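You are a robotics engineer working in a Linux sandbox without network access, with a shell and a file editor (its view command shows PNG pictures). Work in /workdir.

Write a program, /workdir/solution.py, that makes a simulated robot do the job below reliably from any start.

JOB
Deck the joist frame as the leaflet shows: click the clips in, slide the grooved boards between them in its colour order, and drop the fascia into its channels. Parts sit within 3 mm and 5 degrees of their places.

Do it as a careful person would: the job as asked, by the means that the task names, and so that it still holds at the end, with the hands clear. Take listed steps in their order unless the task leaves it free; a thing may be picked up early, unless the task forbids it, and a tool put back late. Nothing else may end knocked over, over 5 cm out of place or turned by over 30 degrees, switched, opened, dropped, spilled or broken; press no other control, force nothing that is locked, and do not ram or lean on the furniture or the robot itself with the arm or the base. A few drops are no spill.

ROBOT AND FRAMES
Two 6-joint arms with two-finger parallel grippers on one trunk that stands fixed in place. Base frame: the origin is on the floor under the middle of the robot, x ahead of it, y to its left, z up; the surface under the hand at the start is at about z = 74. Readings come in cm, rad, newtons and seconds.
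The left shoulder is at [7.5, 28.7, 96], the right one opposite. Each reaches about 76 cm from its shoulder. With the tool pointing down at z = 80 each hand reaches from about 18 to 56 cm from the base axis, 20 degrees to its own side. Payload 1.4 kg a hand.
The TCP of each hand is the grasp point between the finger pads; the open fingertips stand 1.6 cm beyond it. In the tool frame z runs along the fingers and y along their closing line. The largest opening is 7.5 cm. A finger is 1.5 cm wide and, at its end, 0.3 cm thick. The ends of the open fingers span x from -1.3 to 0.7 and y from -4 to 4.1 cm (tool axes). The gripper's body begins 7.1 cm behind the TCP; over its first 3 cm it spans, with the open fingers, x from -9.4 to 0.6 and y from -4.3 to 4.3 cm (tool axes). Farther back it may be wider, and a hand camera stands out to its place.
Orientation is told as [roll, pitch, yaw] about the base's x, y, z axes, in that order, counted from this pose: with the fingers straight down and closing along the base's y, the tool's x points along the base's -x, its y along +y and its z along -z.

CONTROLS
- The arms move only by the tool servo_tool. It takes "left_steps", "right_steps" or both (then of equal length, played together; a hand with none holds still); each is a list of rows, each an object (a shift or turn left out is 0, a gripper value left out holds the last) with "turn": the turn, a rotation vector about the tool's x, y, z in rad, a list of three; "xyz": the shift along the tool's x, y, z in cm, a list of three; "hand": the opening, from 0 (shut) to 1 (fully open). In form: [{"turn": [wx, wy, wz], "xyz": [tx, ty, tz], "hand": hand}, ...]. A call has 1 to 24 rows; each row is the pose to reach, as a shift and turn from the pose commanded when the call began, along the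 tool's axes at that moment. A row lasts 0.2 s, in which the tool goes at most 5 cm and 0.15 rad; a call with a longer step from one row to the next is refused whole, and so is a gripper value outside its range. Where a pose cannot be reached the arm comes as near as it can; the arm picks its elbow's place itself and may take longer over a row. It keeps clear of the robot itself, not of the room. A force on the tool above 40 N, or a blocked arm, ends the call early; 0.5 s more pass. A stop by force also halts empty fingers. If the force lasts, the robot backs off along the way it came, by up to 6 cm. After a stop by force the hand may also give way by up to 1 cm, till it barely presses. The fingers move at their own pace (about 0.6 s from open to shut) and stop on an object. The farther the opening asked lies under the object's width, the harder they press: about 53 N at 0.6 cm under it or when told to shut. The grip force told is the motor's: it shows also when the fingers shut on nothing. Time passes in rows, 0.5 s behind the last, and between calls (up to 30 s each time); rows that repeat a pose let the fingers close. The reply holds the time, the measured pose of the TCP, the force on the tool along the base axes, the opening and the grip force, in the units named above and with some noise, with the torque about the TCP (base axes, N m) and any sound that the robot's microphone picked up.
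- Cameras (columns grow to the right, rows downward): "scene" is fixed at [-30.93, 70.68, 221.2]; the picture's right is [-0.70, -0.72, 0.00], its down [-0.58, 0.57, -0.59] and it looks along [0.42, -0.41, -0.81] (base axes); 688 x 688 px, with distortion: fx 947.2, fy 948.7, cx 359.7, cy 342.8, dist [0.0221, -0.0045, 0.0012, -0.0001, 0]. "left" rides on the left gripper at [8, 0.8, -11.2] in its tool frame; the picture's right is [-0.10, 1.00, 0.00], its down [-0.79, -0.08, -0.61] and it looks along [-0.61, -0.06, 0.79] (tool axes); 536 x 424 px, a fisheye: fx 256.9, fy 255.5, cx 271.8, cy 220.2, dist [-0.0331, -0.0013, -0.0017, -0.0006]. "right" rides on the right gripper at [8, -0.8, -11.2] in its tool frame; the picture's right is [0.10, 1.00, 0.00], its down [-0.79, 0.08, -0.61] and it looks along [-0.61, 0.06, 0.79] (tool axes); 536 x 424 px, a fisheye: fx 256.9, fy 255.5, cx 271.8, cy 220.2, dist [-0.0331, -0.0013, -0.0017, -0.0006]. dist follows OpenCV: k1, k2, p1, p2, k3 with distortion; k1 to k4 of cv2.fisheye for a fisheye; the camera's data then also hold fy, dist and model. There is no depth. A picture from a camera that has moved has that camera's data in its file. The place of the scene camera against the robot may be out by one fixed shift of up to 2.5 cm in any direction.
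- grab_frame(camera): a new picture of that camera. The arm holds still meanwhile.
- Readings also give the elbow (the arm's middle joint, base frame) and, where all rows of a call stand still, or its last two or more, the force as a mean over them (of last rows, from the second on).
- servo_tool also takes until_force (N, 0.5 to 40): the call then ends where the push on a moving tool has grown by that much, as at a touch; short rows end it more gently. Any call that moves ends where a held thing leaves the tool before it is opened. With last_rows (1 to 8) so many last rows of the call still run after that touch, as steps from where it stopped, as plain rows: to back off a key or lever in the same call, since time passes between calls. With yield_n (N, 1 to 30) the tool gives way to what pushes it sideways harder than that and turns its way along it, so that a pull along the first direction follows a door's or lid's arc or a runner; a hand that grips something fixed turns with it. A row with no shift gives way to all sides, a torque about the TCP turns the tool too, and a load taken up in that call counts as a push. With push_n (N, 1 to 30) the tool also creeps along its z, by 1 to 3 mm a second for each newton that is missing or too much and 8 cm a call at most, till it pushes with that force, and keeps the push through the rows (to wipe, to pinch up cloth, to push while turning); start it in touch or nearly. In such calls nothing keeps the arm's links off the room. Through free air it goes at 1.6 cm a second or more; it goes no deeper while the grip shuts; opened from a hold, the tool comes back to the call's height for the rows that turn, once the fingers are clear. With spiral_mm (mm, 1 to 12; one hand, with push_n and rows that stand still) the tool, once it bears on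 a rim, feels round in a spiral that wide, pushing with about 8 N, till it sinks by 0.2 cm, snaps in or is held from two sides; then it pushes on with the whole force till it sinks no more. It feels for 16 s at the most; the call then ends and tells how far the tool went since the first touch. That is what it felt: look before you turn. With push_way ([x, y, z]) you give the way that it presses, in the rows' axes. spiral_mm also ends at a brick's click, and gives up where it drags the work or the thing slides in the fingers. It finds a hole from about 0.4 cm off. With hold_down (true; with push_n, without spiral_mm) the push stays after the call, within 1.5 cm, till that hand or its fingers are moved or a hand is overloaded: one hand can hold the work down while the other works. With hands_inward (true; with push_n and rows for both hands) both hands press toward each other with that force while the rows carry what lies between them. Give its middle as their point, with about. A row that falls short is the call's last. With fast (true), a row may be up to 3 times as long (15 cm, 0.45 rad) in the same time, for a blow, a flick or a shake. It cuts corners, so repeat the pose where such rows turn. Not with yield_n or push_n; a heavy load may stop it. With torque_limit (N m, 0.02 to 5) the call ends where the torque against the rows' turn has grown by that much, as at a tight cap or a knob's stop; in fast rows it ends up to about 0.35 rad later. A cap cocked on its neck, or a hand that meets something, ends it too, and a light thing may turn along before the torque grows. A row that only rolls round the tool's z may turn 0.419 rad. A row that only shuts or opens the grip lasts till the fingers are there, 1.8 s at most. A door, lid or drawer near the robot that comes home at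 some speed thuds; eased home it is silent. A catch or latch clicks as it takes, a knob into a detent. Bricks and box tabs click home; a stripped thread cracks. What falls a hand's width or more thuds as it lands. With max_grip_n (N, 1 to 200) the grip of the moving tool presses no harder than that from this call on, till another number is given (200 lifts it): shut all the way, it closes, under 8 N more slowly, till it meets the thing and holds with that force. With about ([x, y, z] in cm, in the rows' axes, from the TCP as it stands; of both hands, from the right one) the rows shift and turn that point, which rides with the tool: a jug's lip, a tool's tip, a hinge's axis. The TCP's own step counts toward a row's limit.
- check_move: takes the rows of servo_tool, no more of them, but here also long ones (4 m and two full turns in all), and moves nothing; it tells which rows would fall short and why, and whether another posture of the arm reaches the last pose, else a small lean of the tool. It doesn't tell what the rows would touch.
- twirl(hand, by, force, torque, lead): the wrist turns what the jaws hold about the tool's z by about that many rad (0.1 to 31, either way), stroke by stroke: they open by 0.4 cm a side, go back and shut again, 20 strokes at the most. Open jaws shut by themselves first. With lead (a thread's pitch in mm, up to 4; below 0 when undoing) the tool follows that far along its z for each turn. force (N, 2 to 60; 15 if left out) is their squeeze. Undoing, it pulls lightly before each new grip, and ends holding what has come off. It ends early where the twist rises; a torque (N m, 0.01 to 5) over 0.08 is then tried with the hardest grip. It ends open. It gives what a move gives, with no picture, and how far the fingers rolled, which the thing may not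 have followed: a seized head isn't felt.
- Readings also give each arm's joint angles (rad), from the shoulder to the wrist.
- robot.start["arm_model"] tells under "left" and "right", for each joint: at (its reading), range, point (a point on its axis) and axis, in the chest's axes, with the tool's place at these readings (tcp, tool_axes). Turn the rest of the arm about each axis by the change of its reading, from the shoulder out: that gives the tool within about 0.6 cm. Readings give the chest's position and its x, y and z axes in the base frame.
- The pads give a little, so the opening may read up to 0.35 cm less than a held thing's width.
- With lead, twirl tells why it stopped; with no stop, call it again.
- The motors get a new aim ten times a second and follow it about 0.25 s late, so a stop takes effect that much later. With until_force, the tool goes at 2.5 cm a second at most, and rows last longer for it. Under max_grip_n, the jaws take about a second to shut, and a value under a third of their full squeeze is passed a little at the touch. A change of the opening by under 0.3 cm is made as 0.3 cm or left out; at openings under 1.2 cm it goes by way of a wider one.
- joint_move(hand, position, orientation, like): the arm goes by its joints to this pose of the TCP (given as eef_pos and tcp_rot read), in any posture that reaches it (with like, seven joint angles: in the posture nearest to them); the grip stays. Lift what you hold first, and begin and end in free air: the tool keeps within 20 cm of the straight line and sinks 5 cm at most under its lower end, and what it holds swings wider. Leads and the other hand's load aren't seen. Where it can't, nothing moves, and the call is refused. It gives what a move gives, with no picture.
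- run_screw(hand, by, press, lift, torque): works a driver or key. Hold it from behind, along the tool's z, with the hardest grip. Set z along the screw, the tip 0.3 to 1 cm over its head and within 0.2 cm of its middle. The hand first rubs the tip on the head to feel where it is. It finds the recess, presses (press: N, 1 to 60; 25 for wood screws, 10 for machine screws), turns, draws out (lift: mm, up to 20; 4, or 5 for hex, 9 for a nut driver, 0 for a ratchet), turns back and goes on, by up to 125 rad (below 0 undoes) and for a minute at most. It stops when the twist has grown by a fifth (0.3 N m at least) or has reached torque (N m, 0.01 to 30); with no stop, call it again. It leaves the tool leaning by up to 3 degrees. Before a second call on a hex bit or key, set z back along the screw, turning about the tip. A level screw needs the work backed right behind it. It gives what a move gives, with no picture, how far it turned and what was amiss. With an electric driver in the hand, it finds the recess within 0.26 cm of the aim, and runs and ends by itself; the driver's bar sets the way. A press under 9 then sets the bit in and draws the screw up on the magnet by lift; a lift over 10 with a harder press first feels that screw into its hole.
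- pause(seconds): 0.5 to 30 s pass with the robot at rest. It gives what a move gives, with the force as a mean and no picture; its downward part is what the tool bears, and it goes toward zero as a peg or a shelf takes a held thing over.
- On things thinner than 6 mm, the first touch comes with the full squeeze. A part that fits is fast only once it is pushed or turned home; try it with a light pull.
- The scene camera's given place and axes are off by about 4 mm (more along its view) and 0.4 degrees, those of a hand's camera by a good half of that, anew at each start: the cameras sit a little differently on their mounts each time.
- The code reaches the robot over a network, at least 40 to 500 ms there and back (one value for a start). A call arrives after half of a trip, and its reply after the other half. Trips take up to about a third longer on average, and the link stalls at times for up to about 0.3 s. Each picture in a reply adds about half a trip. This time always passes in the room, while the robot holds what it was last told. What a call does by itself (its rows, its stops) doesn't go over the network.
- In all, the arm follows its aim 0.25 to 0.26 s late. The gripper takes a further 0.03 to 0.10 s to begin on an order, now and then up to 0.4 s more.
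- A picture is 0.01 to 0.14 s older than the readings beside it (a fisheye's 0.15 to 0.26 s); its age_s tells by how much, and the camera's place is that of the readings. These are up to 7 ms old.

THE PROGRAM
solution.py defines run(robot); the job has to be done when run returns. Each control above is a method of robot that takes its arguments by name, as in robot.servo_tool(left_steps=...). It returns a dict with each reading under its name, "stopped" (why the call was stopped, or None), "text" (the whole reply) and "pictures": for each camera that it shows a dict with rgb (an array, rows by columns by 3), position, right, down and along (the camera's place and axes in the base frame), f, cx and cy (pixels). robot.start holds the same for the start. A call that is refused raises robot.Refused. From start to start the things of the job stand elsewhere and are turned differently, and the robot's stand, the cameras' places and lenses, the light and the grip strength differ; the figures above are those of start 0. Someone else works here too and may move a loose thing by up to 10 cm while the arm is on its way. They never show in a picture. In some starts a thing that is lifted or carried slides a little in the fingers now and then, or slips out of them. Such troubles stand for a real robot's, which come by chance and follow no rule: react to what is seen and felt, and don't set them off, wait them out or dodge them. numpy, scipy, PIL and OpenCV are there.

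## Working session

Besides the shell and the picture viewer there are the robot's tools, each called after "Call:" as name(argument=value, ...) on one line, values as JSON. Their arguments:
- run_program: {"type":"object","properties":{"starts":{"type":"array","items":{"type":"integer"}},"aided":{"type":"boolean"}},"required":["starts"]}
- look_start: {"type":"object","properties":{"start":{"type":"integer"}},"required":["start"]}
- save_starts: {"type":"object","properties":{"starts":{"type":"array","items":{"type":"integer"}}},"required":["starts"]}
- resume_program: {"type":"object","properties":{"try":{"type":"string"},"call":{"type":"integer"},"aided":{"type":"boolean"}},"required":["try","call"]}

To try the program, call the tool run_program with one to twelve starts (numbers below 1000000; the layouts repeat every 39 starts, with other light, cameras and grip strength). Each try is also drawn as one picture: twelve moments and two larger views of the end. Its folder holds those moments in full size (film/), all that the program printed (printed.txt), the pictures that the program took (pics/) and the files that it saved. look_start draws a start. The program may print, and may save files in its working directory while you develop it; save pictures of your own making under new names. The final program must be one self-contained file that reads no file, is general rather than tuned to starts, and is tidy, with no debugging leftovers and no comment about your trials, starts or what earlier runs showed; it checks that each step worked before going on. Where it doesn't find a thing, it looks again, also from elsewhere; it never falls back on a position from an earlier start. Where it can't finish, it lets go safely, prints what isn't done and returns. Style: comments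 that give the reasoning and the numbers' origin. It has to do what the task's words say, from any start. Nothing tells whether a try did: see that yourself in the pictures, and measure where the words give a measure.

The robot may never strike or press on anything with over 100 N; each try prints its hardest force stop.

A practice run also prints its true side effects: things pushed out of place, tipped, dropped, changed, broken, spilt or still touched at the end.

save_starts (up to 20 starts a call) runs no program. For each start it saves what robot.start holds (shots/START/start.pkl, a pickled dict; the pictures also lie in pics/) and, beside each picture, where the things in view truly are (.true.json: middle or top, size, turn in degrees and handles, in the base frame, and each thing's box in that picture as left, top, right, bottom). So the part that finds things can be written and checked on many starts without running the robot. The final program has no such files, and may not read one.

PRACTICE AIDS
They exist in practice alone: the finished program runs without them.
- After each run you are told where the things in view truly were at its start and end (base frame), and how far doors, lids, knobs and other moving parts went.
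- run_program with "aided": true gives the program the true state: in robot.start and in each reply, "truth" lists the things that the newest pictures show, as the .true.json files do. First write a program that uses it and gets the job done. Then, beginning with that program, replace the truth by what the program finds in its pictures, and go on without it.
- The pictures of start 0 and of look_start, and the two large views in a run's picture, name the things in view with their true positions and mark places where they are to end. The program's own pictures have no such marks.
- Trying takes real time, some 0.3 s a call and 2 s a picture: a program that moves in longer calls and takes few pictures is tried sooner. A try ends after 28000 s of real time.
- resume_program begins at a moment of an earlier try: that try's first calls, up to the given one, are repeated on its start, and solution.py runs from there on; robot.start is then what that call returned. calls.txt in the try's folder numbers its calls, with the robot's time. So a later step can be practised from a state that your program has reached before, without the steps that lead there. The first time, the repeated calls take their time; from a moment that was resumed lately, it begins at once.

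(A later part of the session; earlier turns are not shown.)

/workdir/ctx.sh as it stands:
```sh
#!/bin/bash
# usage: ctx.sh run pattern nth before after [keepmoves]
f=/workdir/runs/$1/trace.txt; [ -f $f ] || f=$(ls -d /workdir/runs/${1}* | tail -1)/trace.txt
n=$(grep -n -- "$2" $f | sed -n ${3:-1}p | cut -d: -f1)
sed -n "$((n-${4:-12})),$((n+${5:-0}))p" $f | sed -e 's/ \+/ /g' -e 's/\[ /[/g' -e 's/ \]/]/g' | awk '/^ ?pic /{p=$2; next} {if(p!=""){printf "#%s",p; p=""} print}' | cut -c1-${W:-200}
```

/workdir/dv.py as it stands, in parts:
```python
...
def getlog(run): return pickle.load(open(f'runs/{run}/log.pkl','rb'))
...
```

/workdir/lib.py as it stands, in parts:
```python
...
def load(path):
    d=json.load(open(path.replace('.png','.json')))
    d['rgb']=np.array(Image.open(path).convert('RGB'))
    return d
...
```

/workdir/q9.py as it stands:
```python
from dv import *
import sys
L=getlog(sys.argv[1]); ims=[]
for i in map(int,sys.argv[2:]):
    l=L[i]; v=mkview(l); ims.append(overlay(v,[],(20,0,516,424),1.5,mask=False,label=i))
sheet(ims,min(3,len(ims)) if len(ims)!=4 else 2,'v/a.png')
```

Call:
run_program(starts=[66,67,68,69,70,71,72,74,77,58,57,76], aided=true)

```text
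start 66: the program ran to its end; ended at 895 s after 503 calls; force stops 0; side effects: none; picture: runs/037_start66/film.png
truly, at the start (base frame, cm): grey grooved board middle [58.7, 26.5, 75.2], turned -94.0 degrees; beige grooved board middle [60.8, 36.8, 75.2], turned 91.0 degrees; red grooved board middle [38.5, 34.8, 75.2], turned -37.0 degrees; white fascia board middle [36.8, -16.2, 77.7], turned -95.0 degrees; black deck clip middle [51.6, -15.6, 76.6], turned -110.0 degrees; black deck clip middle [50.3, -19.2, 76.6], turned -110.0 degrees; black deck clip middle [49.1, -22.8, 76.6], turned -110.0 degrees; black deck clip middle [47.8, -26.3, 76.6], turned -110.0 degrees; black deck clip middle [56.3, -17.3, 76.6], turned -110.0 degrees; black deck clip middle [55.1, -20.9, 76.6], turned -110.0 degrees; black deck clip middle [53.8, -24.4, 76.6], turned -110.0 degrees; black deck clip middle [52.5, -28.0, 76.6], turned -110.0 degrees; folded blue t-shirt middle [44.8, -60.2, 77.1], turned -89.0 degrees; folded blue t-shirt middle [45.1, -59.8, 75.0], turned -91.0 degrees; clip holder middle [52.1, -21.8, 75.0], turned -110.0 degrees
truly, at the end (base frame, cm): grey grooved board middle [53.3, 11.4, 80.2], turned -90.0 degrees; beige grooved board middle [53.3, 5.0, 80.2], turned 90.0 degrees; red grooved board middle [53.3, -1.4, 80.2], turned -90.0 degrees; white fascia board middle [43.7, 5.0, 78.3], turned 90.0 degrees; black deck clip middle [58.2, 14.6, 79.6], turned -90.0 degrees; black deck clip middle [58.2, -4.6, 79.6], turned -90.0 degrees; black deck clip middle [48.2, 14.6, 79.6], turned -90.0 degrees; black deck clip middle [58.2, 8.2, 79.6], turned -90.0 degrees; black deck clip middle [58.2, 1.8, 79.6], turned -90.0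 degrees; black deck clip middle [48.2, 8.2, 79.6], turned -90.0 degrees; black deck clip middle [48.2, 1.8, 79.6], turned -90.0 degrees; black deck clip middle [48.2, -4.6, 79.6], turned -90.0 degrees; clip holder middle [51.4, -21.9, 75.0], turned -109.0 degrees; folded blue t-shirt middle [44.8, -60.2, 77.1], turned -89.0 degrees; orange border piece middle [47.2, 53.9, 75.1], turned -1.0 degrees; folded blue t-shirt middle [45.1, -59.8, 75.0], turned -91.0 degrees
! rim
! rim
! back out grey board [-6.11  0.04 -0.42]
! back out grey board [-6.07  0.09 -0.44]
! back out grey board [-6.12 -0.39 -0.66]
! back out grey board [-6.04 -0.08 -0.6 ]
! push again 0.15648331335415833
! back out red board [-6.03 -0.02 -0.49]
! back out red board [-6.07 -0.17 -0.42]
! 795.9 807.0 what the right hand held has slipped out
! []
 153 pics 1076s

start 67: the program ran to its end; ended at 669 s after 345 calls; force stops 0; side effects: none; picture: runs/037_start67/film.png
truly, at the start (base frame, cm): grey grooved board middle [49.0, 15.6, 75.2], turned -85.0 degrees; beige grooved board middle [56.5, 29.8, 75.2], turned -87.0 degrees; red grooved board middle [29.0, 17.9, 75.2], turned 16.0 degrees; white fascia board middle [28.8, -30.0, 77.7], turned -83.0 degrees; black deck clip middle [50.3, -27.5, 76.6], turned -111.0 degrees; black deck clip middle [48.9, -31.0, 76.6], turned -111.0 degrees; black deck clip middle [47.5, -34.6, 76.6], turned -111.0 degrees; black deck clip middle [46.1, -38.1, 76.6], turned -111.0 degrees; black deck clip middle [54.9, -29.3, 76.6], turned -111.0 degrees; black deck clip middle [53.6, -32.8, 76.6], turned -111.0 degrees; black deck clip middle [52.2, -36.4, 76.6], turned -111.0 degrees; black deck clip middle [50.8, -39.9,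 76.6], turned -111.0 degrees; clip holder middle [50.5, -33.7, 75.0], turned -111.0 degrees; folded blue t-shirt middle [39.7, -70.2, 77.1], turned -89.0 degrees; folded blue t-shirt middle [40.0, -69.8, 75.0], turned -91.0 degrees
truly, at the end (base frame, cm): grey grooved board middle [48.3, 1.3, 80.2], turned -90.0 degrees; beige grooved board middle [48.3, -5.1, 80.2], turned -90.0 degrees; red grooved board middle [48.3, -11.3, 80.2], turned -90.0 degrees; white fascia board middle [38.8, -4.9, 77.7], turned 90.0 degrees; black deck clip middle [53.2, 4.6, 79.6], turned -90.0 degrees; black deck clip middle [53.2, -1.8, 79.6], turned -90.0 degrees; black deck clip middle [53.2, -14.6, 79.6], turned -90.0 degrees; black deck clip middle [43.2, 4.6, 79.6], turned -90.0 degrees; black deck clip middle [43.2, -1.8, 79.6], turned -90.0 degrees; black deck clip middle [43.2, -8.2, 79.6], turned -90.0 degrees; black deck clip middle [43.2, -14.6, 79.6], turned -90.0 degrees; clip holder middle [50.0, -33.4, 75.0], turned -111.0 degrees; orange border piece middle [42.2, 43.9, 75.1], turned -1.0 degrees; brown border piece middle [42.2, 50.5, 75.1], turned 1.0 degrees; orange border piece middle [58.2, 43.9, 75.1], turned -1.0 degrees; brown border piece middle [42.2, 57.1, 75.1], turned 1.0 degrees
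! rim
! push again 0.19008523694738955
! push again 0.2768619595604864
! []
 104 pics 833s

start 68: the program ran to its end; ended at 880 s after 481 calls; force stops 0; side effects: none; picture: runs/037_start68/film.png
truly, at the start (base frame, cm): grey grooved board middle [47.7, 32.5, 75.2], turned -89.0 degrees; beige grooved board middle [48.1, 42.7, 75.2], turned -101.0 degrees; red grooved board middle [23.8, 26.0, 75.2], turned -15.0 degrees; white fascia board middle [24.8, -14.0, 77.7], turned -103.0 degrees; black deck clip middle [37.7, -12.4, 76.6], turned -67.0 degrees; black deck clip middle [39.1, -15.9, 76.6], turned -67.0 degrees; black deck clip middle [40.6, -19.4, 76.6], turned -67.0 degrees; black deck clip middle [42.0, -22.9, 76.6], turned -67.0 degrees; black deck clip middle [42.3, -10.5, 76.6], turned -67.0 degrees; black deck clip middle [43.7, -14.0, 76.6], turned -67.0 degrees; black deck clip middle [45.2, -17.5, 76.6], turned -67.0 degrees; black deck clip middle [46.7, -21.0, 76.6], turned -67.0 degrees; clip holder middle [42.2, -16.7, 75.0], turned -67.0 degrees; deck leaflet middle [67.1, 6.2, 87.3], turned -94.0 degrees
truly, at the end (base frame, cm): grey grooved board middle [43.3, 16.4, 80.2], turned -90.0 degrees; beige grooved board middle [43.3, 10.0, 80.2], turned -90.0 degrees; red grooved board middle [43.3, 3.6, 80.2], turned 90.0 degrees; white fascia board middle [33.8, 10.0, 77.7], turned -90.0 degrees; black deck clip middle [48.2, 19.6, 79.6], turned -89.0 degrees; black deck clip middle [48.2, 6.8, 79.6], turned -90.0 degrees; black deck clip middle [48.2, 0.4, 79.6], turned -90.0 degrees; black deck clip middle [48.2, 13.2, 79.6], turned -91.0 degrees; black deck clip middle [38.2, 19.6, 79.6],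 turned -90.0 degrees; black deck clip middle [38.2, 13.2, 79.6], turned -90.0 degrees; black deck clip middle [38.2, 6.8, 79.6], turned -90.0 degrees; black deck clip middle [38.2, 0.4, 79.6], turned -90.0 degrees; clip holder middle [41.6, -17.0, 75.0], turned -68.0 degrees; folded blue t-shirt middle [34.7, -55.2, 77.1], turned -89.0 degrees; folded blue t-shirt middle [35.0, -54.8, 75.0], turned -91.0 degrees; orange border piece middle [37.2, 58.9, 75.1], turned -1.0 degrees
! rim
! rim
! rim
! rim
! rim
! []
 153 pics 1048s

start 69: the program ran to its end; ended at 779 s after 417 calls; force stops 0; side effects: none; picture: runs/037_start69/film.png
truly, at the start (base frame, cm): grey grooved board middle [46.2, 31.5, 75.2], turned -97.0 degrees; beige grooved board middle [50.8, 41.1, 75.2], turned -93.0 degrees; red grooved board middle [32.9, 37.4, 75.2], turned 0.0 degrees; white fascia board middle [23.6, -16.8, 77.7], turned -82.0 degrees; black deck clip middle [35.2, -13.0, 76.6], turned -74.0 degrees; black deck clip middle [36.2, -16.7, 76.6], turned -74.0 degrees; black deck clip middle [37.3, -20.3, 76.6], turned -74.0 degrees; black deck clip middle [38.4, -23.9, 76.6], turned -74.0 degrees; black deck clip middle [40.0, -11.6, 76.6], turned -74.0 degrees; black deck clip middle [41.0, -15.2, 76.6], turned -74.0 degrees; black deck clip middle [42.1, -18.9, 76.6], turned -74.0 degrees; black deck clip middle [43.2, -22.5, 76.6], turned -74.0 degrees; clip holder middle [39.2, -17.8, 75.0], turned -74.0 degrees; deck leaflet middle [68.7, 11.2, 87.3], turned -92.0 degrees
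truly, at the end (base frame, cm): grey grooved board middle [43.2, 16.4, 80.2], turned -90.0 degrees; beige grooved board middle [43.2, 10.0, 80.2], turned -90.0 degrees; red grooved board middle [43.3, 3.6, 80.2], turned -90.0 degrees; white fascia board middle [33.8, 10.1, 77.7], turned -90.0 degrees; black deck clip middle [48.2, 19.6, 79.6], turned -89.0 degrees; black deck clip middle [48.2, 6.8, 79.6], turned -90.0 degrees; black deck clip middle [48.2, 0.4, 79.6], turned -90.0 degrees; black deck clip middle [38.2, 19.6, 79.6], turned -90.0 degrees; black deck clip middle [48.2, 13.2, 79.6], turned -90.0 degrees; black deck clip middle [38.2, 13.2, 79.6], turned -90.0 degrees; black deck clip middle [38.2, 6.8, 79.6], turned -89.0 degrees; black deck clip middle [38.2, 0.4, 79.6], turned -90.0 degrees; clip holder middle [38.8, -17.8, 75.0], turned -75.0 degrees; folded blue t-shirt middle [34.8, -55.2, 77.1], turned -89.0 degrees; folded blue t-shirt middle [35.1, -54.8, 75.0], turned -91.0 degrees; orange border piece middle [37.2, 58.9, 75.1], turned -1.0 degrees
! rim
! rim
! rim
! rim
! rim
! rim
! push again 0.1912069688131144
! []
 126 pics 967s

start 70: the program ran to its end; ended at 752 s after 417 calls; force stops 0; side effects: none; picture: runs/037_start70/film.png
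truly, at the start (base frame, cm): grey grooved board middle [48.4, 31.8, 75.2], turned -101.0 degrees; beige grooved board middle [49.3, 42.2, 75.2], turned -96.0 degrees; red grooved board middle [28.5, 37.9, 75.2], turned 17.0 degrees; white fascia board middle [26.3, -8.3, 77.7], turned -60.0 degrees; black deck clip middle [48.1, -12.5, 76.6], turned -105.0 degrees; black deck clip middle [47.1, -16.2, 76.6], turned -105.0 degrees; black deck clip middle [46.2, -19.9, 76.6], turned -105.0 degrees; black deck clip middle [45.2, -23.6, 76.6], turned -105.0 degrees; black deck clip middle [52.9, -13.8, 76.6], turned -105.0 degrees; black deck clip middle [52.0, -17.5, 76.6], turned -105.0 degrees; black deck clip middle [51.0, -21.1, 76.6], turned -105.0 degrees; black deck clip middle [50.0, -24.8, 76.6], turned -105.0 degrees; folded blue t-shirt middle [34.8, -55.2, 77.1], turned -89.0 degrees; folded blue t-shirt middle [35.1, -54.8, 75.0], turned -91.0 degrees; deck leaflet middle [68.6, 13.8, 87.3], turned -91.0 degrees; clip holder middle [49.1, -18.7, 75.0], turned -105.0 degrees
truly, at the end (base frame, cm): grey grooved board middle [43.2, 16.5, 80.2], turned -90.0 degrees; beige grooved board middle [43.2, 10.1, 80.2], turned -90.0 degrees; red grooved board middle [43.3, 3.6, 80.2], turned 90.0 degrees; white fascia board middle [33.8, 10.1, 77.7], turned -90.0 degrees; black deck clip middle [48.2, 19.6, 79.6], turned -90.0 degrees; black deck clip middle [48.2, 6.8, 79.6], turned -90.0 degrees; black deck clip middle [48.2, 0.4, 79.6], turned -90.0 degrees; black deck clip middle [38.2, 19.7, 79.8], turned -90.0 degrees; black deck clip middle [48.2, 13.2, 79.6], turned -89.0 degrees; black deck clip middle [38.2, 13.3, 79.8], turned -90.0 degrees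; black deck clip middle [38.2, 6.8, 79.6], turned -90.0 degrees; black deck clip middle [38.2, 0.4, 79.6], turned -90.0 degrees; clip holder middle [48.3, -18.2, 75.0], turned -103.0 degrees; folded blue t-shirt middle [34.8, -55.2, 77.1], turned -89.0 degrees; folded blue t-shirt middle [35.1, -54.8, 75.0], turned -91.0 degrees; orange border piece middle [37.2, 58.9, 75.1], turned -1.0 degrees
! rim
! 426.4 ['heard: pop']
! back out grey board [-4.22  0.28 -1.56]
! 432.1 ['heard: pop']
! guide in 4.759957977771009 0.25945285504142657
! back out beige board [-6.28  0.31 -1.25]
! []
 124 pics 939s

start 71: the program ran to its end; ended at 653 s after 352 calls; force stops 0; side effects: none; picture: runs/037_start71/film.png
truly, at the start (base frame, cm): grey grooved board middle [61.5, 20.7, 75.2], turned -95.0 degrees; beige grooved board middle [67.4, 30.9, 75.2], turned -103.0 degrees; red grooved board middle [37.6, 27.1, 75.2], turned -62.0 degrees; white fascia board middle [30.6, -24.2, 77.7], turned -86.0 degrees; black deck clip middle [41.9, -24.6, 76.6], turned -74.0 degrees; black deck clip middle [43.0, -28.2, 76.6], turned -74.0 degrees; black deck clip middle [44.0, -31.9, 76.6], turned -74.0 degrees; black deck clip middle [45.1, -35.5, 76.6], turned -74.0 degrees; black deck clip middle [46.7, -23.2, 76.6], turned -74.0 degrees; black deck clip middle [47.8, -26.8, 76.6], turned -74.0 degrees; black deck clip middle [48.8, -30.5, 76.6], turned -74.0 degrees; black deck clip middle [49.9, -34.1, 76.6], turned -74.0 degrees; clip holder middle [45.9, -29.3, 75.0], turned -74.0 degrees
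truly, at the end (base frame, cm): grey grooved board middle [53.3, 6.4, 80.2], turned -90.0 degrees; beige grooved board middle [53.3, 0.0, 80.2], turned -90.0 degrees; red grooved board middle [53.3, -6.4, 80.2], turned -90.0 degrees; white fascia board middle [43.7, 0.1, 77.7], turned 90.0 degrees; black deck clip middle [58.2, 9.6, 79.6], turned -90.0 degrees; black deck clip middle [58.2, -3.2, 79.6], turned -90.0 degrees; black deck clip middle [58.2, -9.6, 79.6], turned -90.0 degrees; black deck clip middle [58.2, 3.2, 79.6], turned -91.0 degrees; black deck clip middle [48.2, 3.2, 79.6], turned -90.0 degrees; black deck clip middle [48.2, -3.2, 79.6], turned -90.0 degrees; black deck clip middle [48.2, -9.6, 79.6], turned -91.0 degrees; black deck clip middle [48.2, 9.6, 79.6], turned -91.0 degrees; clip holder middle [44.1, -29.2, 75.0], turned -73.0 degrees; orange border piece middle [47.2, 48.9, 75.1], turned -1.0 degrees; brown border piece middle [47.2, 55.5, 75.1], turned 1.0 degrees
! []
 104 pics 830s

start 72: the program ran to its end; ended at 815 s after 433 calls; force stops 0; side effects: none; picture: runs/037_start72/film.png
truly, at the start (base frame, cm): grey grooved board middle [59.1, 25.7, 75.2], turned -81.0 degrees; beige grooved board middle [59.4, 37.6, 75.2], turned 103.0 degrees; red grooved board middle [37.5, 22.5, 75.2], turned 99.0 degrees; white fascia board middle [33.8, -17.6, 77.7], turned -75.0 degrees; black deck clip middle [48.8, -16.2, 76.6], turned -109.0 degrees; black deck clip middle [47.5, -19.8, 76.6], turned -109.0 degrees; black deck clip middle [46.3, -23.4, 76.6], turned -109.0 degrees; black deck clip middle [45.0, -27.0, 76.6], turned -109.0 degrees; black deck clip middle [53.5, -17.9, 76.6], turned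 -109.0 degrees; black deck clip middle [52.2, -21.5, 76.6], turned -109.0 degrees; black deck clip middle [51.0, -25.1, 76.6], turned -109.0 degrees; black deck clip middle [49.7, -28.6, 76.6], turned -109.0 degrees; folded blue t-shirt middle [44.7, -60.2, 77.1], turned -89.0 degrees; folded blue t-shirt middle [45.0, -59.8, 75.0], turned -91.0 degrees; clip holder middle [49.2, -22.4, 75.0], turned -109.0 degrees
truly, at the end (base frame, cm): grey grooved board middle [53.3, 11.4, 80.2], turned -90.0 degrees; beige grooved board middle [53.3, 4.9, 80.2], turned 90.0 degrees; red grooved board middle [53.3, -1.5, 80.2], turned 90.0 degrees; white fascia board middle [43.7, 5.0, 77.7], turned 90.0 degrees; black deck clip middle [58.2, 14.6, 79.6], turned -90.0 degrees; black deck clip middle [58.2, -4.6, 79.6], turned -90.0 degrees; black deck clip middle [58.2, 1.8, 79.6], turned -90.0 degrees; black deck clip middle [48.2, 14.6, 79.6], turned -90.0 degrees; black deck clip middle [58.2, 8.2, 79.6], turned -91.0 degrees; black deck clip middle [48.2, 8.2, 79.6], turned -90.0 degrees; black deck clip middle [48.2, 1.8, 79.6], turned -90.0 degrees; black deck clip middle [48.2, -4.6, 79.6], turned -90.0 degrees; clip holder middle [48.3, -22.6, 75.0], turned -110.0 degrees; orange border piece middle [47.2, 53.9, 75.1], turned -1.0 degrees; folded blue t-shirt middle [44.7, -60.2, 77.1], turned -89.0 degrees; folded blue t-shirt middle [45.0, -59.8, 75.0], turned -91.0 degrees
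! rim
! rim
! []
 126 pics 985s

start 74: the program ran to its end; ended at 875 s after 496 calls; force stops 0; side effects: none; picture: runs/037_start74/film.png
truly, at the start (base frame, cm): grey grooved board middle [50.5, 21.6, 75.2], turned -95.0 degrees; beige grooved board middle [54.9, 31.9, 75.2], turned -105.0 degrees; red grooved board middle [22.8, 16.4, 75.2], turned 9.0 degrees; white fascia board middle [27.3, -25.6, 77.7], turned -90.0 degrees; black deck clip middle [35.5, -27.0, 76.6], turned -74.0 degrees; black deck clip middle [36.5, -30.6, 76.6], turned -74.0 degrees; black deck clip middle [37.6, -34.3, 76.6], turned -74.0 degrees; black deck clip middle [38.6, -37.9, 76.6], turned -74.0 degrees; black deck clip middle [40.3, -25.6, 76.6], turned -74.0 degrees; black deck clip middle [41.3, -29.3, 76.6], turned -74.0 degrees; black deck clip middle [42.4, -32.9, 76.6], turned -74.0 degrees; black deck clip middle [43.4, -36.6, 76.6], turned -74.0 degrees; clip holder middle [39.4, -31.8, 75.0], turned -74.0 degrees; deck leaflet middle [68.1, -8.8, 87.3], turned -100.0 degrees
truly, at the end (base frame, cm): grey grooved board middle [43.2, 6.4, 80.2], turned -90.0 degrees; beige grooved board middle [43.2, 0.0, 80.2], turned -89.0 degrees; red grooved board middle [43.3, -6.4, 80.2], turned 90.0 degrees; white fascia board middle [33.7, 0.0, 77.7], turned -90.0 degrees; black deck clip middle [38.2, 3.2, 79.6], turned -90.0 degrees; black deck clip middle [38.2, -3.2, 79.6], turned -90.0 degrees; black deck clip middle [48.2, 3.2, 79.6], turned -90.0 degrees; black deck clip middle [48.2, 9.6, 79.6], turned -91.0 degrees; black deck clip middle [48.2, -3.2, 79.6], turned -90.0 degrees; black deck clip middle [48.2, -9.6, 79.6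], turned -90.0 degrees; black deck clip middle [38.2, 9.6, 79.6], turned -90.0 degrees; black deck clip middle [38.2, -9.6, 79.6], turned -90.0 degrees; clip holder middle [39.0, -32.0, 75.0], turned -74.0 degrees; orange border piece middle [37.2, 48.9, 75.1], turned -1.0 degrees; brown border piece middle [37.2, 55.5, 75.1], turned 1.0 degrees; orange border piece middle [53.2, 48.9, 75.1], turned -1.0 degrees
! rim
! rim
! rim
! rim
! rim
! rim
! rim
! rim
! rim
! 12.6 317.4 the clip does not find its slot
! rim
! rim
! rim
! rim
! rim
! rim
! 12.6 384.5 the clip does not find its slot
! 639.5 656.0 the fingers do not get astride the red board
! back out red board [-5.69  0.2  -0.11]
! back out red board [-6.27 -0.1   0.54]
! back out red board [-6.26 -0.14  0.43]
! []
 155 pics 1052s

start 77: the program ran to its end; ended at 813 s after 427 calls; force stops 0; side effects: none; picture: runs/037_start77/film.png
truly, at the start (base frame, cm): grey grooved board middle [57.3, 21.1, 75.2], turned -84.0 degrees; beige grooved board middle [54.2, 30.2, 75.2], turned -93.0 degrees; red grooved board middle [34.9, 15.9, 75.2], turned 5.0 degrees; white fascia board middle [33.5, -17.7, 77.7], turned -65.0 degrees; black deck clip middle [48.9, -22.4, 76.6], turned -95.0 degrees; black deck clip middle [48.6, -26.1, 76.6], turned -95.0 degrees; black deck clip middle [48.2, -29.9, 76.6], turned -95.0 degrees; black deck clip middle [47.9, -33.7, 76.6], turned -95.0 degrees; black deck clip middle [53.9, -22.8, 76.6], turned -95.0 degrees; black deck clip middle [53.5, -26.6, 76.6], turned -95.0 degrees; black deck clip middle [53.2, -30.4, 76.6], turned -95.0 degrees; black deck clip middle [52.9, -34.1, 76.6], turned -95.0 degrees; folded blue t-shirt middle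 [44.7, -65.2, 77.1], turned -89.0 degrees; folded blue t-shirt middle [45.0, -64.8, 75.0], turned -91.0 degrees; clip holder middle [50.9, -28.2, 75.0], turned -95.0 degrees
truly, at the end (base frame, cm): grey grooved board middle [53.3, 6.4, 80.2], turned -90.0 degrees; beige grooved board middle [53.3, 0.0, 80.2], turned -90.0 degrees; red grooved board middle [53.3, -6.4, 80.2], turned -90.0 degrees; white fascia board middle [43.7, -0.1, 77.7], turned 90.0 degrees; black deck clip middle [58.2, 9.6, 79.6], turned -90.0 degrees; black deck clip middle [58.2, -9.6, 79.6], turned -90.0 degrees; black deck clip middle [48.2, 9.6, 79.6], turned -90.0 degrees; black deck clip middle [58.2, -3.2, 79.6], turned -91.0 degrees; black deck clip middle [48.2, 3.2, 79.6], turned -90.0 degrees; black deck clip middle [48.2, -3.2, 79.6], turned -90.0 degrees; black deck clip middle [48.2, -9.6, 79.6], turned -90.0 degrees; black deck clip middle [58.2, 3.2, 79.6], turned -91.0 degrees; clip holder middle [49.9, -28.2, 75.0], turned -95.0 degrees; orange border piece middle [47.2, 48.9, 75.1], turned -1.0 degrees; brown border piece middle [47.2, 55.5, 75.1], turned 1.0 degrees
! back out grey board [-7.05  0.28 -0.77]
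! back out grey board [-6.25  0.43 -1.03]
! back out beige board [-6.15 -0.28 -1.14]
! back out red board [-6.11  0.27 -0.6 ]
! []
 126 pics 988s

start 58: the program ran to its end; ended at 781 s after 452 calls; force stops 0; side effects: none; picture: runs/037_start58/film.png
truly, at the start (base frame, cm): grey grooved board middle [56.6, 25.5, 75.2], turned -94.0 degrees; beige grooved board middle [56.0, 36.5, 75.2], turned -108.0 degrees; red grooved board middle [38.2, 28.1, 75.2], turned 22.0 degrees; white fascia board middle [43.2, -25.7, 77.7], turned -98.0 degrees; black deck clip middle [51.1, -16.4, 76.6], turned -69.0 degrees; black deck clip middle [52.5, -20.0, 76.6], turned -69.0 degrees; black deck clip middle [53.8, -23.5, 76.6], turned -69.0 degrees; black deck clip middle [55.2, -27.1, 76.6], turned -69.0 degrees; black deck clip middle [55.7, -14.6, 76.6], turned -69.0 degrees; black deck clip middle [57.1, -18.2, 76.6], turned -69.0 degrees; black deck clip middle [58.5, -21.7, 76.6], turned -69.0 degrees; black deck clip middle [59.9, -25.2, 76.6], turned -69.0 degrees; folded blue t-shirt middle [44.8, -60.2, 77.1], turned -89.0 degrees; folded blue t-shirt middle [45.1, -59.8, 75.0], turned -91.0 degrees
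truly, at the end (base frame, cm): grey grooved board middle [53.2, 11.4, 80.2], turned -90.0 degrees; beige grooved board middle [53.3, 5.0, 80.2], turned -90.0 degrees; red grooved board middle [53.2, -1.4, 80.2], turned 90.0 degrees; white fascia board middle [43.8, 5.0, 77.7], turned -90.0 degrees; black deck clip middle [48.2, -4.6, 79.6], turned -90.0 degrees; black deck clip middle [48.2, 1.8, 79.6], turned -90.0 degrees; black deck clip middle [58.2, 14.6, 79.6], turned -90.0 degrees; black deck clip middle [58.2, 8.2, 79.6], turned -90.0 degrees; black deck clip middle [58.2, -4.6, 79.6], turned -90.0 degrees; black deck clip middle [48.2, 14.6, 79.6], turned -90.0 degrees; black deck clip middle [48.2, 8.2, 79.6], turned -90.0 degrees; black deck clip middle [58.2, 1.8, 79.6], turned -91.0 degrees; clip holder middle [54.8, -21.0, 75.0], turned -69.0 degrees; orange border piece middle [47.2, 53.9, 75.1], turned -1.0 degrees; folded blue t-shirt middle [44.8, -60.2, 77.1], turned -89.0 degrees
! back out beige board [-6.21 -0.28 -0.73]
! 642.4 636.4 the red board is not where it was
! []
 135 pics 961s

start 57: the program ran to its end; ended at 812 s after 381 calls; force stops 0; side effects: none; picture: runs/037_start57/film.png
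truly, at the start (base frame, cm): grey grooved board middle [55.5, 20.1, 75.2], turned -81.0 degrees; beige grooved board middle [64.0, 32.7, 75.2], turned 82.0 degrees; red grooved board middle [34.6, 24.2, 75.2], turned -25.0 degrees; white fascia board middle [29.5, -27.8, 77.7], turned -91.0 degrees; black deck clip middle [47.8, -20.2, 76.6], turned -81.0 degrees; black deck clip middle [48.4, -23.9, 76.6], turned -81.0 degrees; black deck clip middle [49.1, -27.7, 76.6], turned -81.0 degrees; black deck clip middle [49.7, -31.4, 76.6], turned -81.0 degrees; black deck clip middle [52.8, -19.3, 76.6], turned -81.0 degrees; black deck clip middle [53.4, -23.1, 76.6], turned -81.0 degrees; black deck clip middle [54.0, -26.8, 76.6], turned -81.0 degrees; black deck clip middle [54.6, -30.6, 76.6], turned -81.0 degrees; folded blue t-shirt middle [44.7, -65.2, 77.1], turned -89.0 degrees; folded blue t-shirt middle [45.0, -64.8, 75.0], turned -91.0 degrees; clip holder middle [51.2, -25.4, 75.0], turned -81.0 degrees
truly, at the end (base frame, cm): grey grooved board middle [53.3, 6.4, 80.2], turned -90.0 degrees; beige grooved board middle [53.3, 0.0, 80.2], turned 90.0 degrees; red grooved board middle [53.3, -6.4, 80.2], turned -90.0 degrees; white fascia board middle [43.7, -0.1, 77.7], turned 90.0 degrees; black deck clip middle [58.2, 9.6, 79.6], turned -89.0 degrees; black deck clip middle [58.2, -3.2, 79.6], turned -91.0 degrees; black deck clip middle [58.2, -9.6, 79.6], turned -90.0 degrees; black deck clip middle [58.2, 3.2, 79.6], turned -91.0 degrees; black deck clip middle [48.2, 9.6, 79.6], turned -90.0 degrees; black deck clip middle [48.2, 3.2, 79.6], turned -90.0 degrees; black deck clip middle [48.2, -3.2, 79.6], turned -91.0 degrees; black deck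 clip middle [48.2, -9.6, 79.6], turned -91.0 degrees; clip holder middle [50.5, -25.4, 75.0], turned -81.0 degrees; orange border piece middle [47.2, 48.9, 75.1], turned -1.0 degrees; brown border piece middle [47.2, 55.5, 75.1], turned 1.0 degrees
! rim
! back out red board [-6.02  0.02 -0.33]
! 712.9 726.5 what the right hand held has slipped out
! []
 113 pics 957s

start 76: the program ran to its end; ended at 754 s after 403 calls; force stops 0; side effects: none; picture: runs/037_start76/film.png
truly, at the start (base frame, cm): grey grooved board middle [50.7, 38.3, 75.2], turned -87.0 degrees; beige grooved board middle [50.2, 49.0, 75.2], turned -90.0 degrees; red grooved board middle [32.1, 39.3, 75.2], turned -136.0 degrees; white fascia board middle [28.9, -15.0, 77.7], turned -98.0 degrees; black deck clip middle [45.7, -4.8, 76.6], turned -88.0 degrees; black deck clip middle [45.8, -8.6, 76.6], turned -88.0 degrees; black deck clip middle [46.0, -12.4, 76.6], turned -88.0 degrees; black deck clip middle [46.1, -16.2, 76.6], turned -88.0 degrees; black deck clip middle [50.7, -4.6, 76.6], turned -88.0 degrees; black deck clip middle [50.8, -8.4, 76.6], turned -88.0 degrees; black deck clip middle [51.0, -12.2, 76.6], turned -88.0 degrees; black deck clip middle [51.1, -16.0, 76.6], turned -88.0 degrees; folded blue t-shirt middle [34.7, -50.2, 77.1], turned -89.0 degrees; folded blue t-shirt middle [35.0, -49.8, 75.0], turned -91.0 degrees; clip holder middle [48.4, -10.4, 75.0], turned -88.0 degrees; deck leaflet middle [69.6, 6.1, 87.3], turned -101.0 degrees
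truly, at the end (base frame, cm): grey grooved board middle [43.2, 21.4, 80.2], turned -90.0 degrees; beige grooved board middle [43.3, 15.0, 80.2], turned -90.0 degrees; red grooved board middle [43.2, 8.6, 80.2], turned -90.0 degrees; white fascia board middle [33.8, 15.0, 77.7], turned -90.0 degrees; black deck clip middle [48.2, 24.6, 79.6], turned -90.0 degrees; black deck clip middle [48.2, 11.8, 79.6], turned -90.0 degrees; black deck clip middle [48.2, 5.4, 79.6], turned -90.0 degrees; black deck clip middle [38.2, 24.6, 79.6], turned -90.0 degrees; black deck clip middle [48.2, 18.2, 79.6], turned -90.0 degrees; black deck clip middle [38.2, 18.2, 79.6], turned -91.0 degrees; black deck clip middle [38.2, 11.8, 79.6], turned -90.0 degrees; black deck clip middle [38.2, 5.4, 79.6], turned -91.0 degrees; folded blue t-shirt middle [34.7, -50.2, 77.1], turned -89.0 degrees; folded blue t-shirt middle [35.0, -49.8, 75.0], turned -91.0 degrees; clip holder middle [47.7, -10.3, 75.0], turned -89.0 degrees
! rim
! rim
! back out grey board [-6.23  0.06 -1.04]
! guide in 4.774676004169759 0.2537512353835174
! back out red board [-6.15 -0.06 -0.6 ]
! []
 120 pics 949s
```

```bash
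cd /workdir && W=230 ./ctx.sh 037_start57 "slipped out" 1 16 22 | grep -v "^ nose\|review\| like "; echo; W=230 ./ctx.sh 037_start66 "slipped out" 1 16 22 | grep -v "^ nose\|review\| like "
```

```text
FETCH fascia right 3 (0.0, 0) (np.float64(0.22856567515163367), 0)
 l t=712.9 n=9 at [27.87 45.04 102.16] lag [-0.13 0.04 0.16] F [0. -1.2 -0.1] gap 7.46/0 
 r t=717.8 n=20 at [29.27 -28.14 87.12] lag [-0.47 -0.14 -0.08] F [-0.5 -0.1 -0.2] gap 2.91/0 
#99 frame 0.00/0 BAD offset [0.21 0.19 -0.38] twist [0.91 1.32 0.35]
 fascia 0.87/149 moved [1.25 -0.08 -0.64] [-0.18 3.16 0.36]
 at [29.67 -27.83 81.5] [0. 0. -90.09] twist [0.91 1.32 0.35]
 r t=720.3 n=5 at [29.65 -28.04 84.28] lag [-0.49 -0.19 0.01] F [0.9 -0.2 0.5] gap 2.91/0 
#100 frame 0.00/0 BAD offset [0.21 0.19 -0.38] twist [0.91 1.32 0.35]
 fascia 0.73/149 moved [0.93 -0.01 -0.29] [-0.22 3.28 0.26]
 at [29.66 -27.83 81.5] [0. 0. -89.84] twist [0.91 1.32 0.35]
 r t=722.9 n=5 at [29.68 -28.05 81.29] lag [-0.48 -0.24 0.1] F [0. 0.2 0.4] gap 2.91/0 
 grasp off [0.06 0.02 0.09] [0.38 0.14 -0.22]
 r t=724.6 n=3 at [29.64 -28. 81.22] lag [-0.52 -0.19 0.03] F [-0.7 -0.7 0.2] gap 1.55/52 
 r t=726.5 n=4 at [29.67 -27.97 83.93] lag [-0.49 -0.16 -0.26] F [1.3 -0.6 -1.] gap 0.0/40 ['stopped in row 4 (right hand): the held thing left the tool; the commanded pose is now the measured one']
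Setback: what the right hand held has slipped out.
! 712.9 726.5 what the right hand held has slipped out
 r t=731.6 n=21 at [31.03 -27.05 101.86] lag [0.03 -0.05 -0.14] F [-1.1 -0.6 -1.2] gap 0.0/40 
 r t=733.5 n=3 at [31.03 -26.97 101.87] lag [0.03 0.03 -0.13] F [-0.4 -0.2 -0.9] gap 7.5/0 
 l t=736.2 n=9 at [30.76 26.97 102.12] lag [-0.24 -0.03 0.12] F [0.2 0.8 0.3] gap 7.46/0 
#102 frame 0.88/161 offset [0.33 0.17 -0.62] twist [-0.11 2.29 0.53]
 frame 0.90/160 offset [0.21 0.11 -0.33] twist [0.82 1.41 0.19]

FETCH fascia right 3 (0.0, 0) (np.float64(0.9776243752885716), 0)
 l t=795.9 n=9 at [27.84 44.81 102.3] lag [-0.16 -0.19 0.3] F [-0.5 -0.5 0.] gap 7.5/0 
 r t=800.5 n=20 at [38.47 -21.86 87.36] lag [0.21 -0.11 0.16] F [-0.5 -1. -0.2] gap 2.91/0 
#134 frame 0.98/85 offset [-0.14 -0.19 -0.35] twist [-3.87 3.14 -0.55]
 fascia 0.96/164 moved [2.75 0.69 -1.72] [-2.71 -0.34 -0.6]
 at [37.57 -21.92 81.5] [0. 0. 89.12] twist [-3.87 3.14 -0.55]
 r t=802.3 n=5 at [37.67 -21.68 84.31] lag [0.31 -0.04 0.27] F [-0.2 0.6 0.5] gap 2.91/0 
#135 frame 0.96/78 offset [-0.19 -0.1 -0.36] twist [-4.11 2.71 -0.84]
 fascia 0.76/149 moved [1.49 -0.09 -0.26] [0.1 1.7 -0.04]
 at [37.66 -21.92 81.5] [0. 0. 89.09] twist [-4.11 2.71 -0.84]
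 r t=804.1 n=5 at [37.69 -21.71 81.18] lag [0.33 0.01 0.25] F [-0.2 0. 0.2] gap 2.91/0 
 grasp off [0.05 -0.02 -0.02] [-0.65 0.43 -0.1]
 r t=805.5 n=3 at [37.67 -21.68 81.12] lag [0.31 0.04 0.19] F [0.2 -0.4 0.7] gap 1.57/57 
 r t=807.0 n=4 at [37.49 -21.7 83.68] lag [0.13 0.02 -0.25] F [0.1 0.6 0.1] gap 0.0/41 ['stopped in row 4 (right hand): the held thing left the tool; the commanded pose is now the measured one']
Setback: what the right hand held has slipped out.
! 795.9 807.0 what the right hand held has slipped out
 r t=811.8 n=21 at [31.12 -26.87 101.71] lag [0.12 0.13 -0.29] F [0.2 0.6 0.2] gap 0.0/42 
 r t=813.5 n=3 at [31.09 -27.03 101.86] lag [0.09 -0.03 -0.14] F [0.5 0.7 0.3] gap 7.46/0 
 l t=815.9 n=9 at [30.87 26.88 102.08] lag [-0.13 -0.12 0.08] F [0.4 0.4 0.5] gap 7.5/0 
#137 frame 0.96/162 offset [0.14 0.15 0.34] twist [-1.56 -1.89 0.17]
 frame 0.95/148 offset [-0.04 0.29 -0.76] twist [-2.72 4.16 -0.92]
```

```bash
cd /workdir && n=$(grep -n "FETCH fascia" runs/037_start66/trace.txt | tail -1 | cut -d: -f1); tail -n +$((n-12)) runs/037_start66/trace.txt | sed -e 's/ \+/ /g' -e 's/\[ /[/g' | grep -v "pic \| like " | cut -c1-190; python - <<'E'
from dv import *
L=getlog('037_start66')
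for i in range(133,len(L)): print(i,[(t['centre'],t['yaw'],t['tilt']) for t in L[i]['truth'] if 'fascia' in t['name']])
E
```

```text
spotted fascia [37.06 -21.55 81.5 ] [0. 0. -90.51]
FETCH fascia right 3 (0.0, 0) (np.float64(1.0479986775388483), 0)
 l t=820.3 n=9 at [27.84 44.79 102.3 ] lag [-0.16 -0.21 0.3 ] F [-0.5 -0.9 -1.1] gap 7.5/0 
 r t=825.0 n=20 at [37.09 -21.89 87.24] lag [0.03 -0.18 0.04] F [-0.9 -0.4 -0.5] gap 2.94/0 
 frame 0.00/0 BAD offset [-0.04 0.29 -0.76] twist [-2.72 4.16 -0.92]
 fascia 1.00/146 moved [1.23 -0.2 -1.23] [-0.9 2.5 -0.55]
 at [36.86 -21.54 81.5 ] [0. 0. -91.07] twist [-2.72 4.16 -0.92]
 r t=826.8 n=5 at [37.02 -21.67 84.39] lag [0.19 -0.15 0.23] F [-0.7 0.4 0.5] gap 2.94/0 
 r t=827.8 n=2 at [36.76 -21.73 84.1 ] lag [0.1 -0.17 0.13] F [-0.4 -1. 0.9] gap 2.94/0 
 frame 0.00/0 BAD offset [-0.04 0.29 -0.76] twist [-2.72 4.16 -0.92]
 fascia 0.82/147 moved [0.86 -0.03 -0.55] [-1.02 3.52 0.34]
 at [36.83 -21.54 81.5 ] [0. 0. -90.72] twist [-2.72 4.16 -0.92]
 r t=829.6 n=5 at [36.92 -21.66 81.23] lag [0.19 -0.13 0.16] F [-0.1 -0.3 1.3] gap 2.94/0 
 grasp off [-0.05 0.09 0.03] [0.21 -0.15 0.17]
 r t=831.0 n=3 at [36.87 -21.61 81.2 ] lag [0.14 -0.08 0.13] F [0.8 0. 2.6] gap 1.55/57 
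 r t=832.4 n=4 at [36.45 -21.69 83.47] lag [-0.28 -0.16 -0.6 ] F [1.2 -0.6 -3.8] gap 1.55/57 
 DETOUR
 r t=837.5 n=22 at [35.29 -20.42 91.48] lag [0.12 -0.13 -0.25] F [3.6 -0.3 -1.1] gap 1.55/58 
 r t=842.3 n=21 at [42.13 -18.94 91.36] lag [-0.15 -0.22 -0.37] F [-1.3 0.3 -2.3] gap 1.55/58 
POST 0.215 apart 4.2 [-14. 15. 21.] lean 35 yaw 0
 l t=849.7 n=12 at [39.19 20.28 100.34] lag [-0.14 0.12 0.34] F [-0.1 0.3 0.5] gap 1.46/0 
 frame 0.96/172 offset [-0.02 0.06 0.35] twist [-1.88 -1.6 -0.01]
 r t=852.7 n=11 at [42.23 5.15 89.56] lag [-0.15 -0.13 -0.67] F [2.8 2.8 -1.2] gap 1.55/57 
 watch 0.88/165 off [-2.08 -0.93 -0.3 ] [-4.78 3.22 0.24]
 r t=854.5 n=4 at [42.65 7.27 88.73] lag [-0.08 -0.22 -0.67] F [-4.3 -3.3 -4.1] gap 1.55/57 
 r t=855.5 n=2 at [42.33 7.37 88.29] lag [-0.32 -0.2 -1.1 ] F [-3.8 -2.4 -2.1] gap 1.55/57 
 watch 0.96/177 off [-0.17 0.11 -0.06] [-0.1 0.59 -0.29]
 watch 0.96/177 off [-0.17 0.11 -0.07] [-0.11 0.61 -0.31]
 fascia [-10.22 -0.29 1.51] [-0.98 0.39 -0.42] miss [-0.51 -0.28 0.22 -0.33 -0.29 -0.22]
 r t=857.2 n=2 at [42.73 7.51 89.04] lag [-0.27 -0.21 -0.88] F [2.1 1.5 -1.7] gap 1.55/57 
 r t=858.2 n=2 at [42.66 7.46 89.09] lag [-0.29 -0.26 -0.61] F [-4.1 -2.4 -3.8] gap 1.55/57 
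 watch 0.97/177 off [0.12 0.15 -0.06] [0.15 0.08 0.22]
 watch 0.97/177 off [0.12 0.15 -0.06] [0.16 0.08 0.22]
 fascia [-9.99 0.09 2.2 ] [0.13 0.2 0.39] miss [-0.1 0.09 -0.03 -0.27 0.09 0.03]
 r t=859.9 n=2 at [42.9 7.71 89.17] lag [-0.23 0.05 -0.32] F [5.8 4.2 0.2] gap 1.55/57 
 r t=860.9 n=2 at [42.72 7.08 88.13] lag [-0.34 -0.27 -1.08] F [1. 1.5 -1.3] gap 1.55/57 
 watch 0.97/177 off [0.05 0.06 -0.02] [0.1 0.13 0.08]
 watch 0.98/177 off [0.05 0.06 -0.01] [0.09 0.09 0.12]
 fascia [-10.12 -0.38 1.24] [-0.82 1.14 0.19] miss [-0.28 -0.38 0.18 -0.37 -0.38 -0.18]
 r t=863.0 n=4 at [43.27 7.62 88.35] lag [-0.21 -0.1 -0.31] F [-2.8 -1.8 -2.2] gap 1.55/57 
 watch 0.97/178 off [-0.08 0.03 0.04] [-0.04 -0.18 -0.01]
 watch 0.97/178 off [-0.08 0.04 0.05] [-0.07 -0.22 0.02]
 r t=865.7 n=7 at [42.92 7.28 85.77] lag [-0.3 -0.2 -1.11] F [1.9 2. -1.1] gap 1.55/56 
 watch 0.96/176 off [0.08 -0.08 0.07] [0.05 -0.15 0.19]
 watch 0.96/176 off [0.08 -0.08 0.07] [0.05 -0.16 0.2 ]
 fascia [-9.87 -0.15 -1. ] [-0.6 1.14 0.2 ] miss [-0.13 -0.15 -0.37 -0.22 -0.15 -0.64]
 r t=868.8 n=9 at [42.6 7.36 90.44] lag [-0.12 -0.12 -0.44] F [-2.4 -2.7 -2.7] gap 1.55/57 
 watch 0.97/178 off [-0.28 0.09 -0.15] [-0.26 0.08 -0.24]
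 watch 0.97/178 off [-0.28 0.09 -0.15] [-0.28 0.1 -0.25]
 r t=870.7 n=3 at [42.83 7.58 89. ] lag [-0.24 -0.16 -0.38] F [0.4 0.5 -0.7] gap 1.55/57 
 r t=871.7 n=2 at [42.87 7.63 88.68] lag [-0.3 -0.16 -0.64] F [-0.2 -0.9 -1. ] gap 1.55/57 
 watch 0.98/179 off [0.04 -0.11 0.01] [0.12 0.08 -0.04]
 watch 0.98/179 off [0.04 -0.12 -0. ] [0.16 0.12 -0.07]
 fascia [-9.81 0.01 1.76] [-0.21 0.35 -0.15] miss [-0.04 0.01 0.05 0.03 0.01 -0.05]
 r t=874.0 n=5 at [43.01 7.59 87.31] lag [-0.27 -0.19 -0.95] F [2.6 1.9 -1.1] gap 1.55/57 
 watch 0.98/178 off [0.14 0.02 0.05] [0.16 0.04 0.05]
 watch 0.98/178 off [0.14 0.03 0.06] [0.17 0.04 0.04]
 r t=876.0 n=4 at [42.87 7.46 86.19] lag [-0.46 -0.26 -1.32] F [2.2 2.2 -1.4] gap 1.55/57 
 watch 0.95/177 off [0.05 -0.05 0.06] [-0.03 -0.23 0.16]
 watch 0.95/177 off [0.05 -0.05 0.06] [-0.03 -0.21 0.15]
 fascia [-9.88 -0.05 -0.6 ] [-0.7 1.13 0.03] miss [-0.17 -0.05 0.06 -0.19 -0.05 -0.26]
 r t=882.1 n=24 at [43.68 7.6 84.94] lag [-0.63 -0.16 -1.07] F [4.9 4.9 -0.7] gap 1.55/57 
 r t=883.7 n=5 at [43.52 7.52 84.34] lag [-0.59 -0.24 -0.84] F [2.4 2.4 -1. ] gap 1.55/57 
 watch 0.92/165 off [-0. 0.05 0.03] [0.06 0. -0.01]
 watch 0.92/165 off [-0. 0.02 0. ] [0.11 0.1 -0.07]
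 fascia [-9.31 0.05 -2.43] [-0.42 1.33 -0.12] miss [0.06 0.05 0.36 0.11 0.05 0.18]
 r t=885.6 n=3 at [43.74 7.67 84.66] lag [-0.37 -0.09 -0.52] F [2.2 1. 0.4] gap 2.45/0 
 r t=887.6 n=7 at [46.19 9.79 90.67] lag [2.08 2.03 0.49] F [-14.2 -10.5 -5.8] gap 2.45/0 
 watch 0.91/195 off [-0.11 -0.05 0.25] [-1.84 -1.26 -0.3 ]
 watch 0.92/203 off [-0.1 0.05 0.38] [-2.03 -1.85 0.06]
 fascia [-9.11 0.06 -4.74] [1.26 -1.84 -0.34] miss [0.23 0.06 -0.03 0.36 0.05 0.54]
 r t=893.4 n=20 at [32.47 -26.12 97.3 ] lag [1.47 0.88 -4.7 ] F [1.3 0.7 1.8] gap 2.45/0 
 l t=895.2 n=6 at [30.93 27.11 102.2 ] lag [-0.07 0.11 0.2 ] F [0.7 -0.5 1.3] gap 1.46/0 
The deck is done.
! []
133 [([37.9, -21.8, 77.7], -90.0, 0)]
134 [([37.9, -21.8, 77.7], -90.0, 0)]
135 [([37.9, -21.8, 77.7], -90.0, 0)]
136 [([37.0, -22.0, 77.7], -90.0, 0)]
137 [([37.0, -22.0, 77.7], -90.0, 0)]
138 [([37.0, -22.0, 77.7], -90.0, 0)]
139 [([37.0, -22.0, 77.7], -90.0, 0)]
140 [([42.3, -20.5, 87.8], 90.0, 2)]
141 [([43.3, 2.5, 85.7], 90.0, 4)]
142 [([42.9, 4.8, 84.3], 90.0, 2)]
143 [([43.1, 5.0, 85.0], 91.0, 2)]
144 [([43.0, 4.6, 84.1], 91.0, 3)]
145 [([43.7, 5.2, 84.3], 91.0, 2)]
146 [([43.3, 4.8, 81.8], 90.0, 3)]
147 [([43.0, 4.7, 86.3], 90.0, 2)]
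148 [([43.3, 5.0, 84.6], 90.0, 2)]
149 [([43.4, 5.0, 83.3], 90.0, 2)]
150 [([43.3, 4.9, 82.2], 90.0, 3)]
151 [([43.9, 5.0, 80.4], 90.0, 3)]
152 [([43.7, 5.0, 78.3], 90.0, 2)]
```

```bash
cd /workdir && tail -8 runs/037_start66/calls.txt | cut -c1-400; python - <<'E'
from dv import *
L=getlog('037_start66')
S=pickle.load(open('shots/4/start.pkl','rb'))
import glob
print(glob.glob('shots/*')[:50])
E
python q9.py 037_start66 151 152
```

```text
496 882.1 s servo_tool
497 883.7 s servo_tool
498 883.8 s grab_frame
499 885.6 s servo_tool
500 887.6 s servo_tool
501 887.7 s grab_frame
502 893.4 s servo_tool
503 895.2 s servo_tool
['shots/3', 'shots/39', 'shots/23', 'shots/33', 'shots/8', 'shots/5', 'shots/17', 'shots/35', 'shots/26', 'shots/27', 'shots/21', 'shots/9', 'shots/2', 'shots/11', 'shots/25', 'shots/13', 'shots/6', 'shots/14', 'shots/19', 'shots/29', 'shots/30', 'shots/24', 'shots/36', 'shots/41', 'shots/7', 'shots/0', 'shots/31', 'shots/22', 'shots/20', 'shots/10', 'shots/18', 'shots/15', 'shots/32', 'shots/37', 'shots/12', 'shots/16', 'shots/4', 'shots/40', 'shots/38', 'shots/1', 'shots/28', 'shots/34']
```

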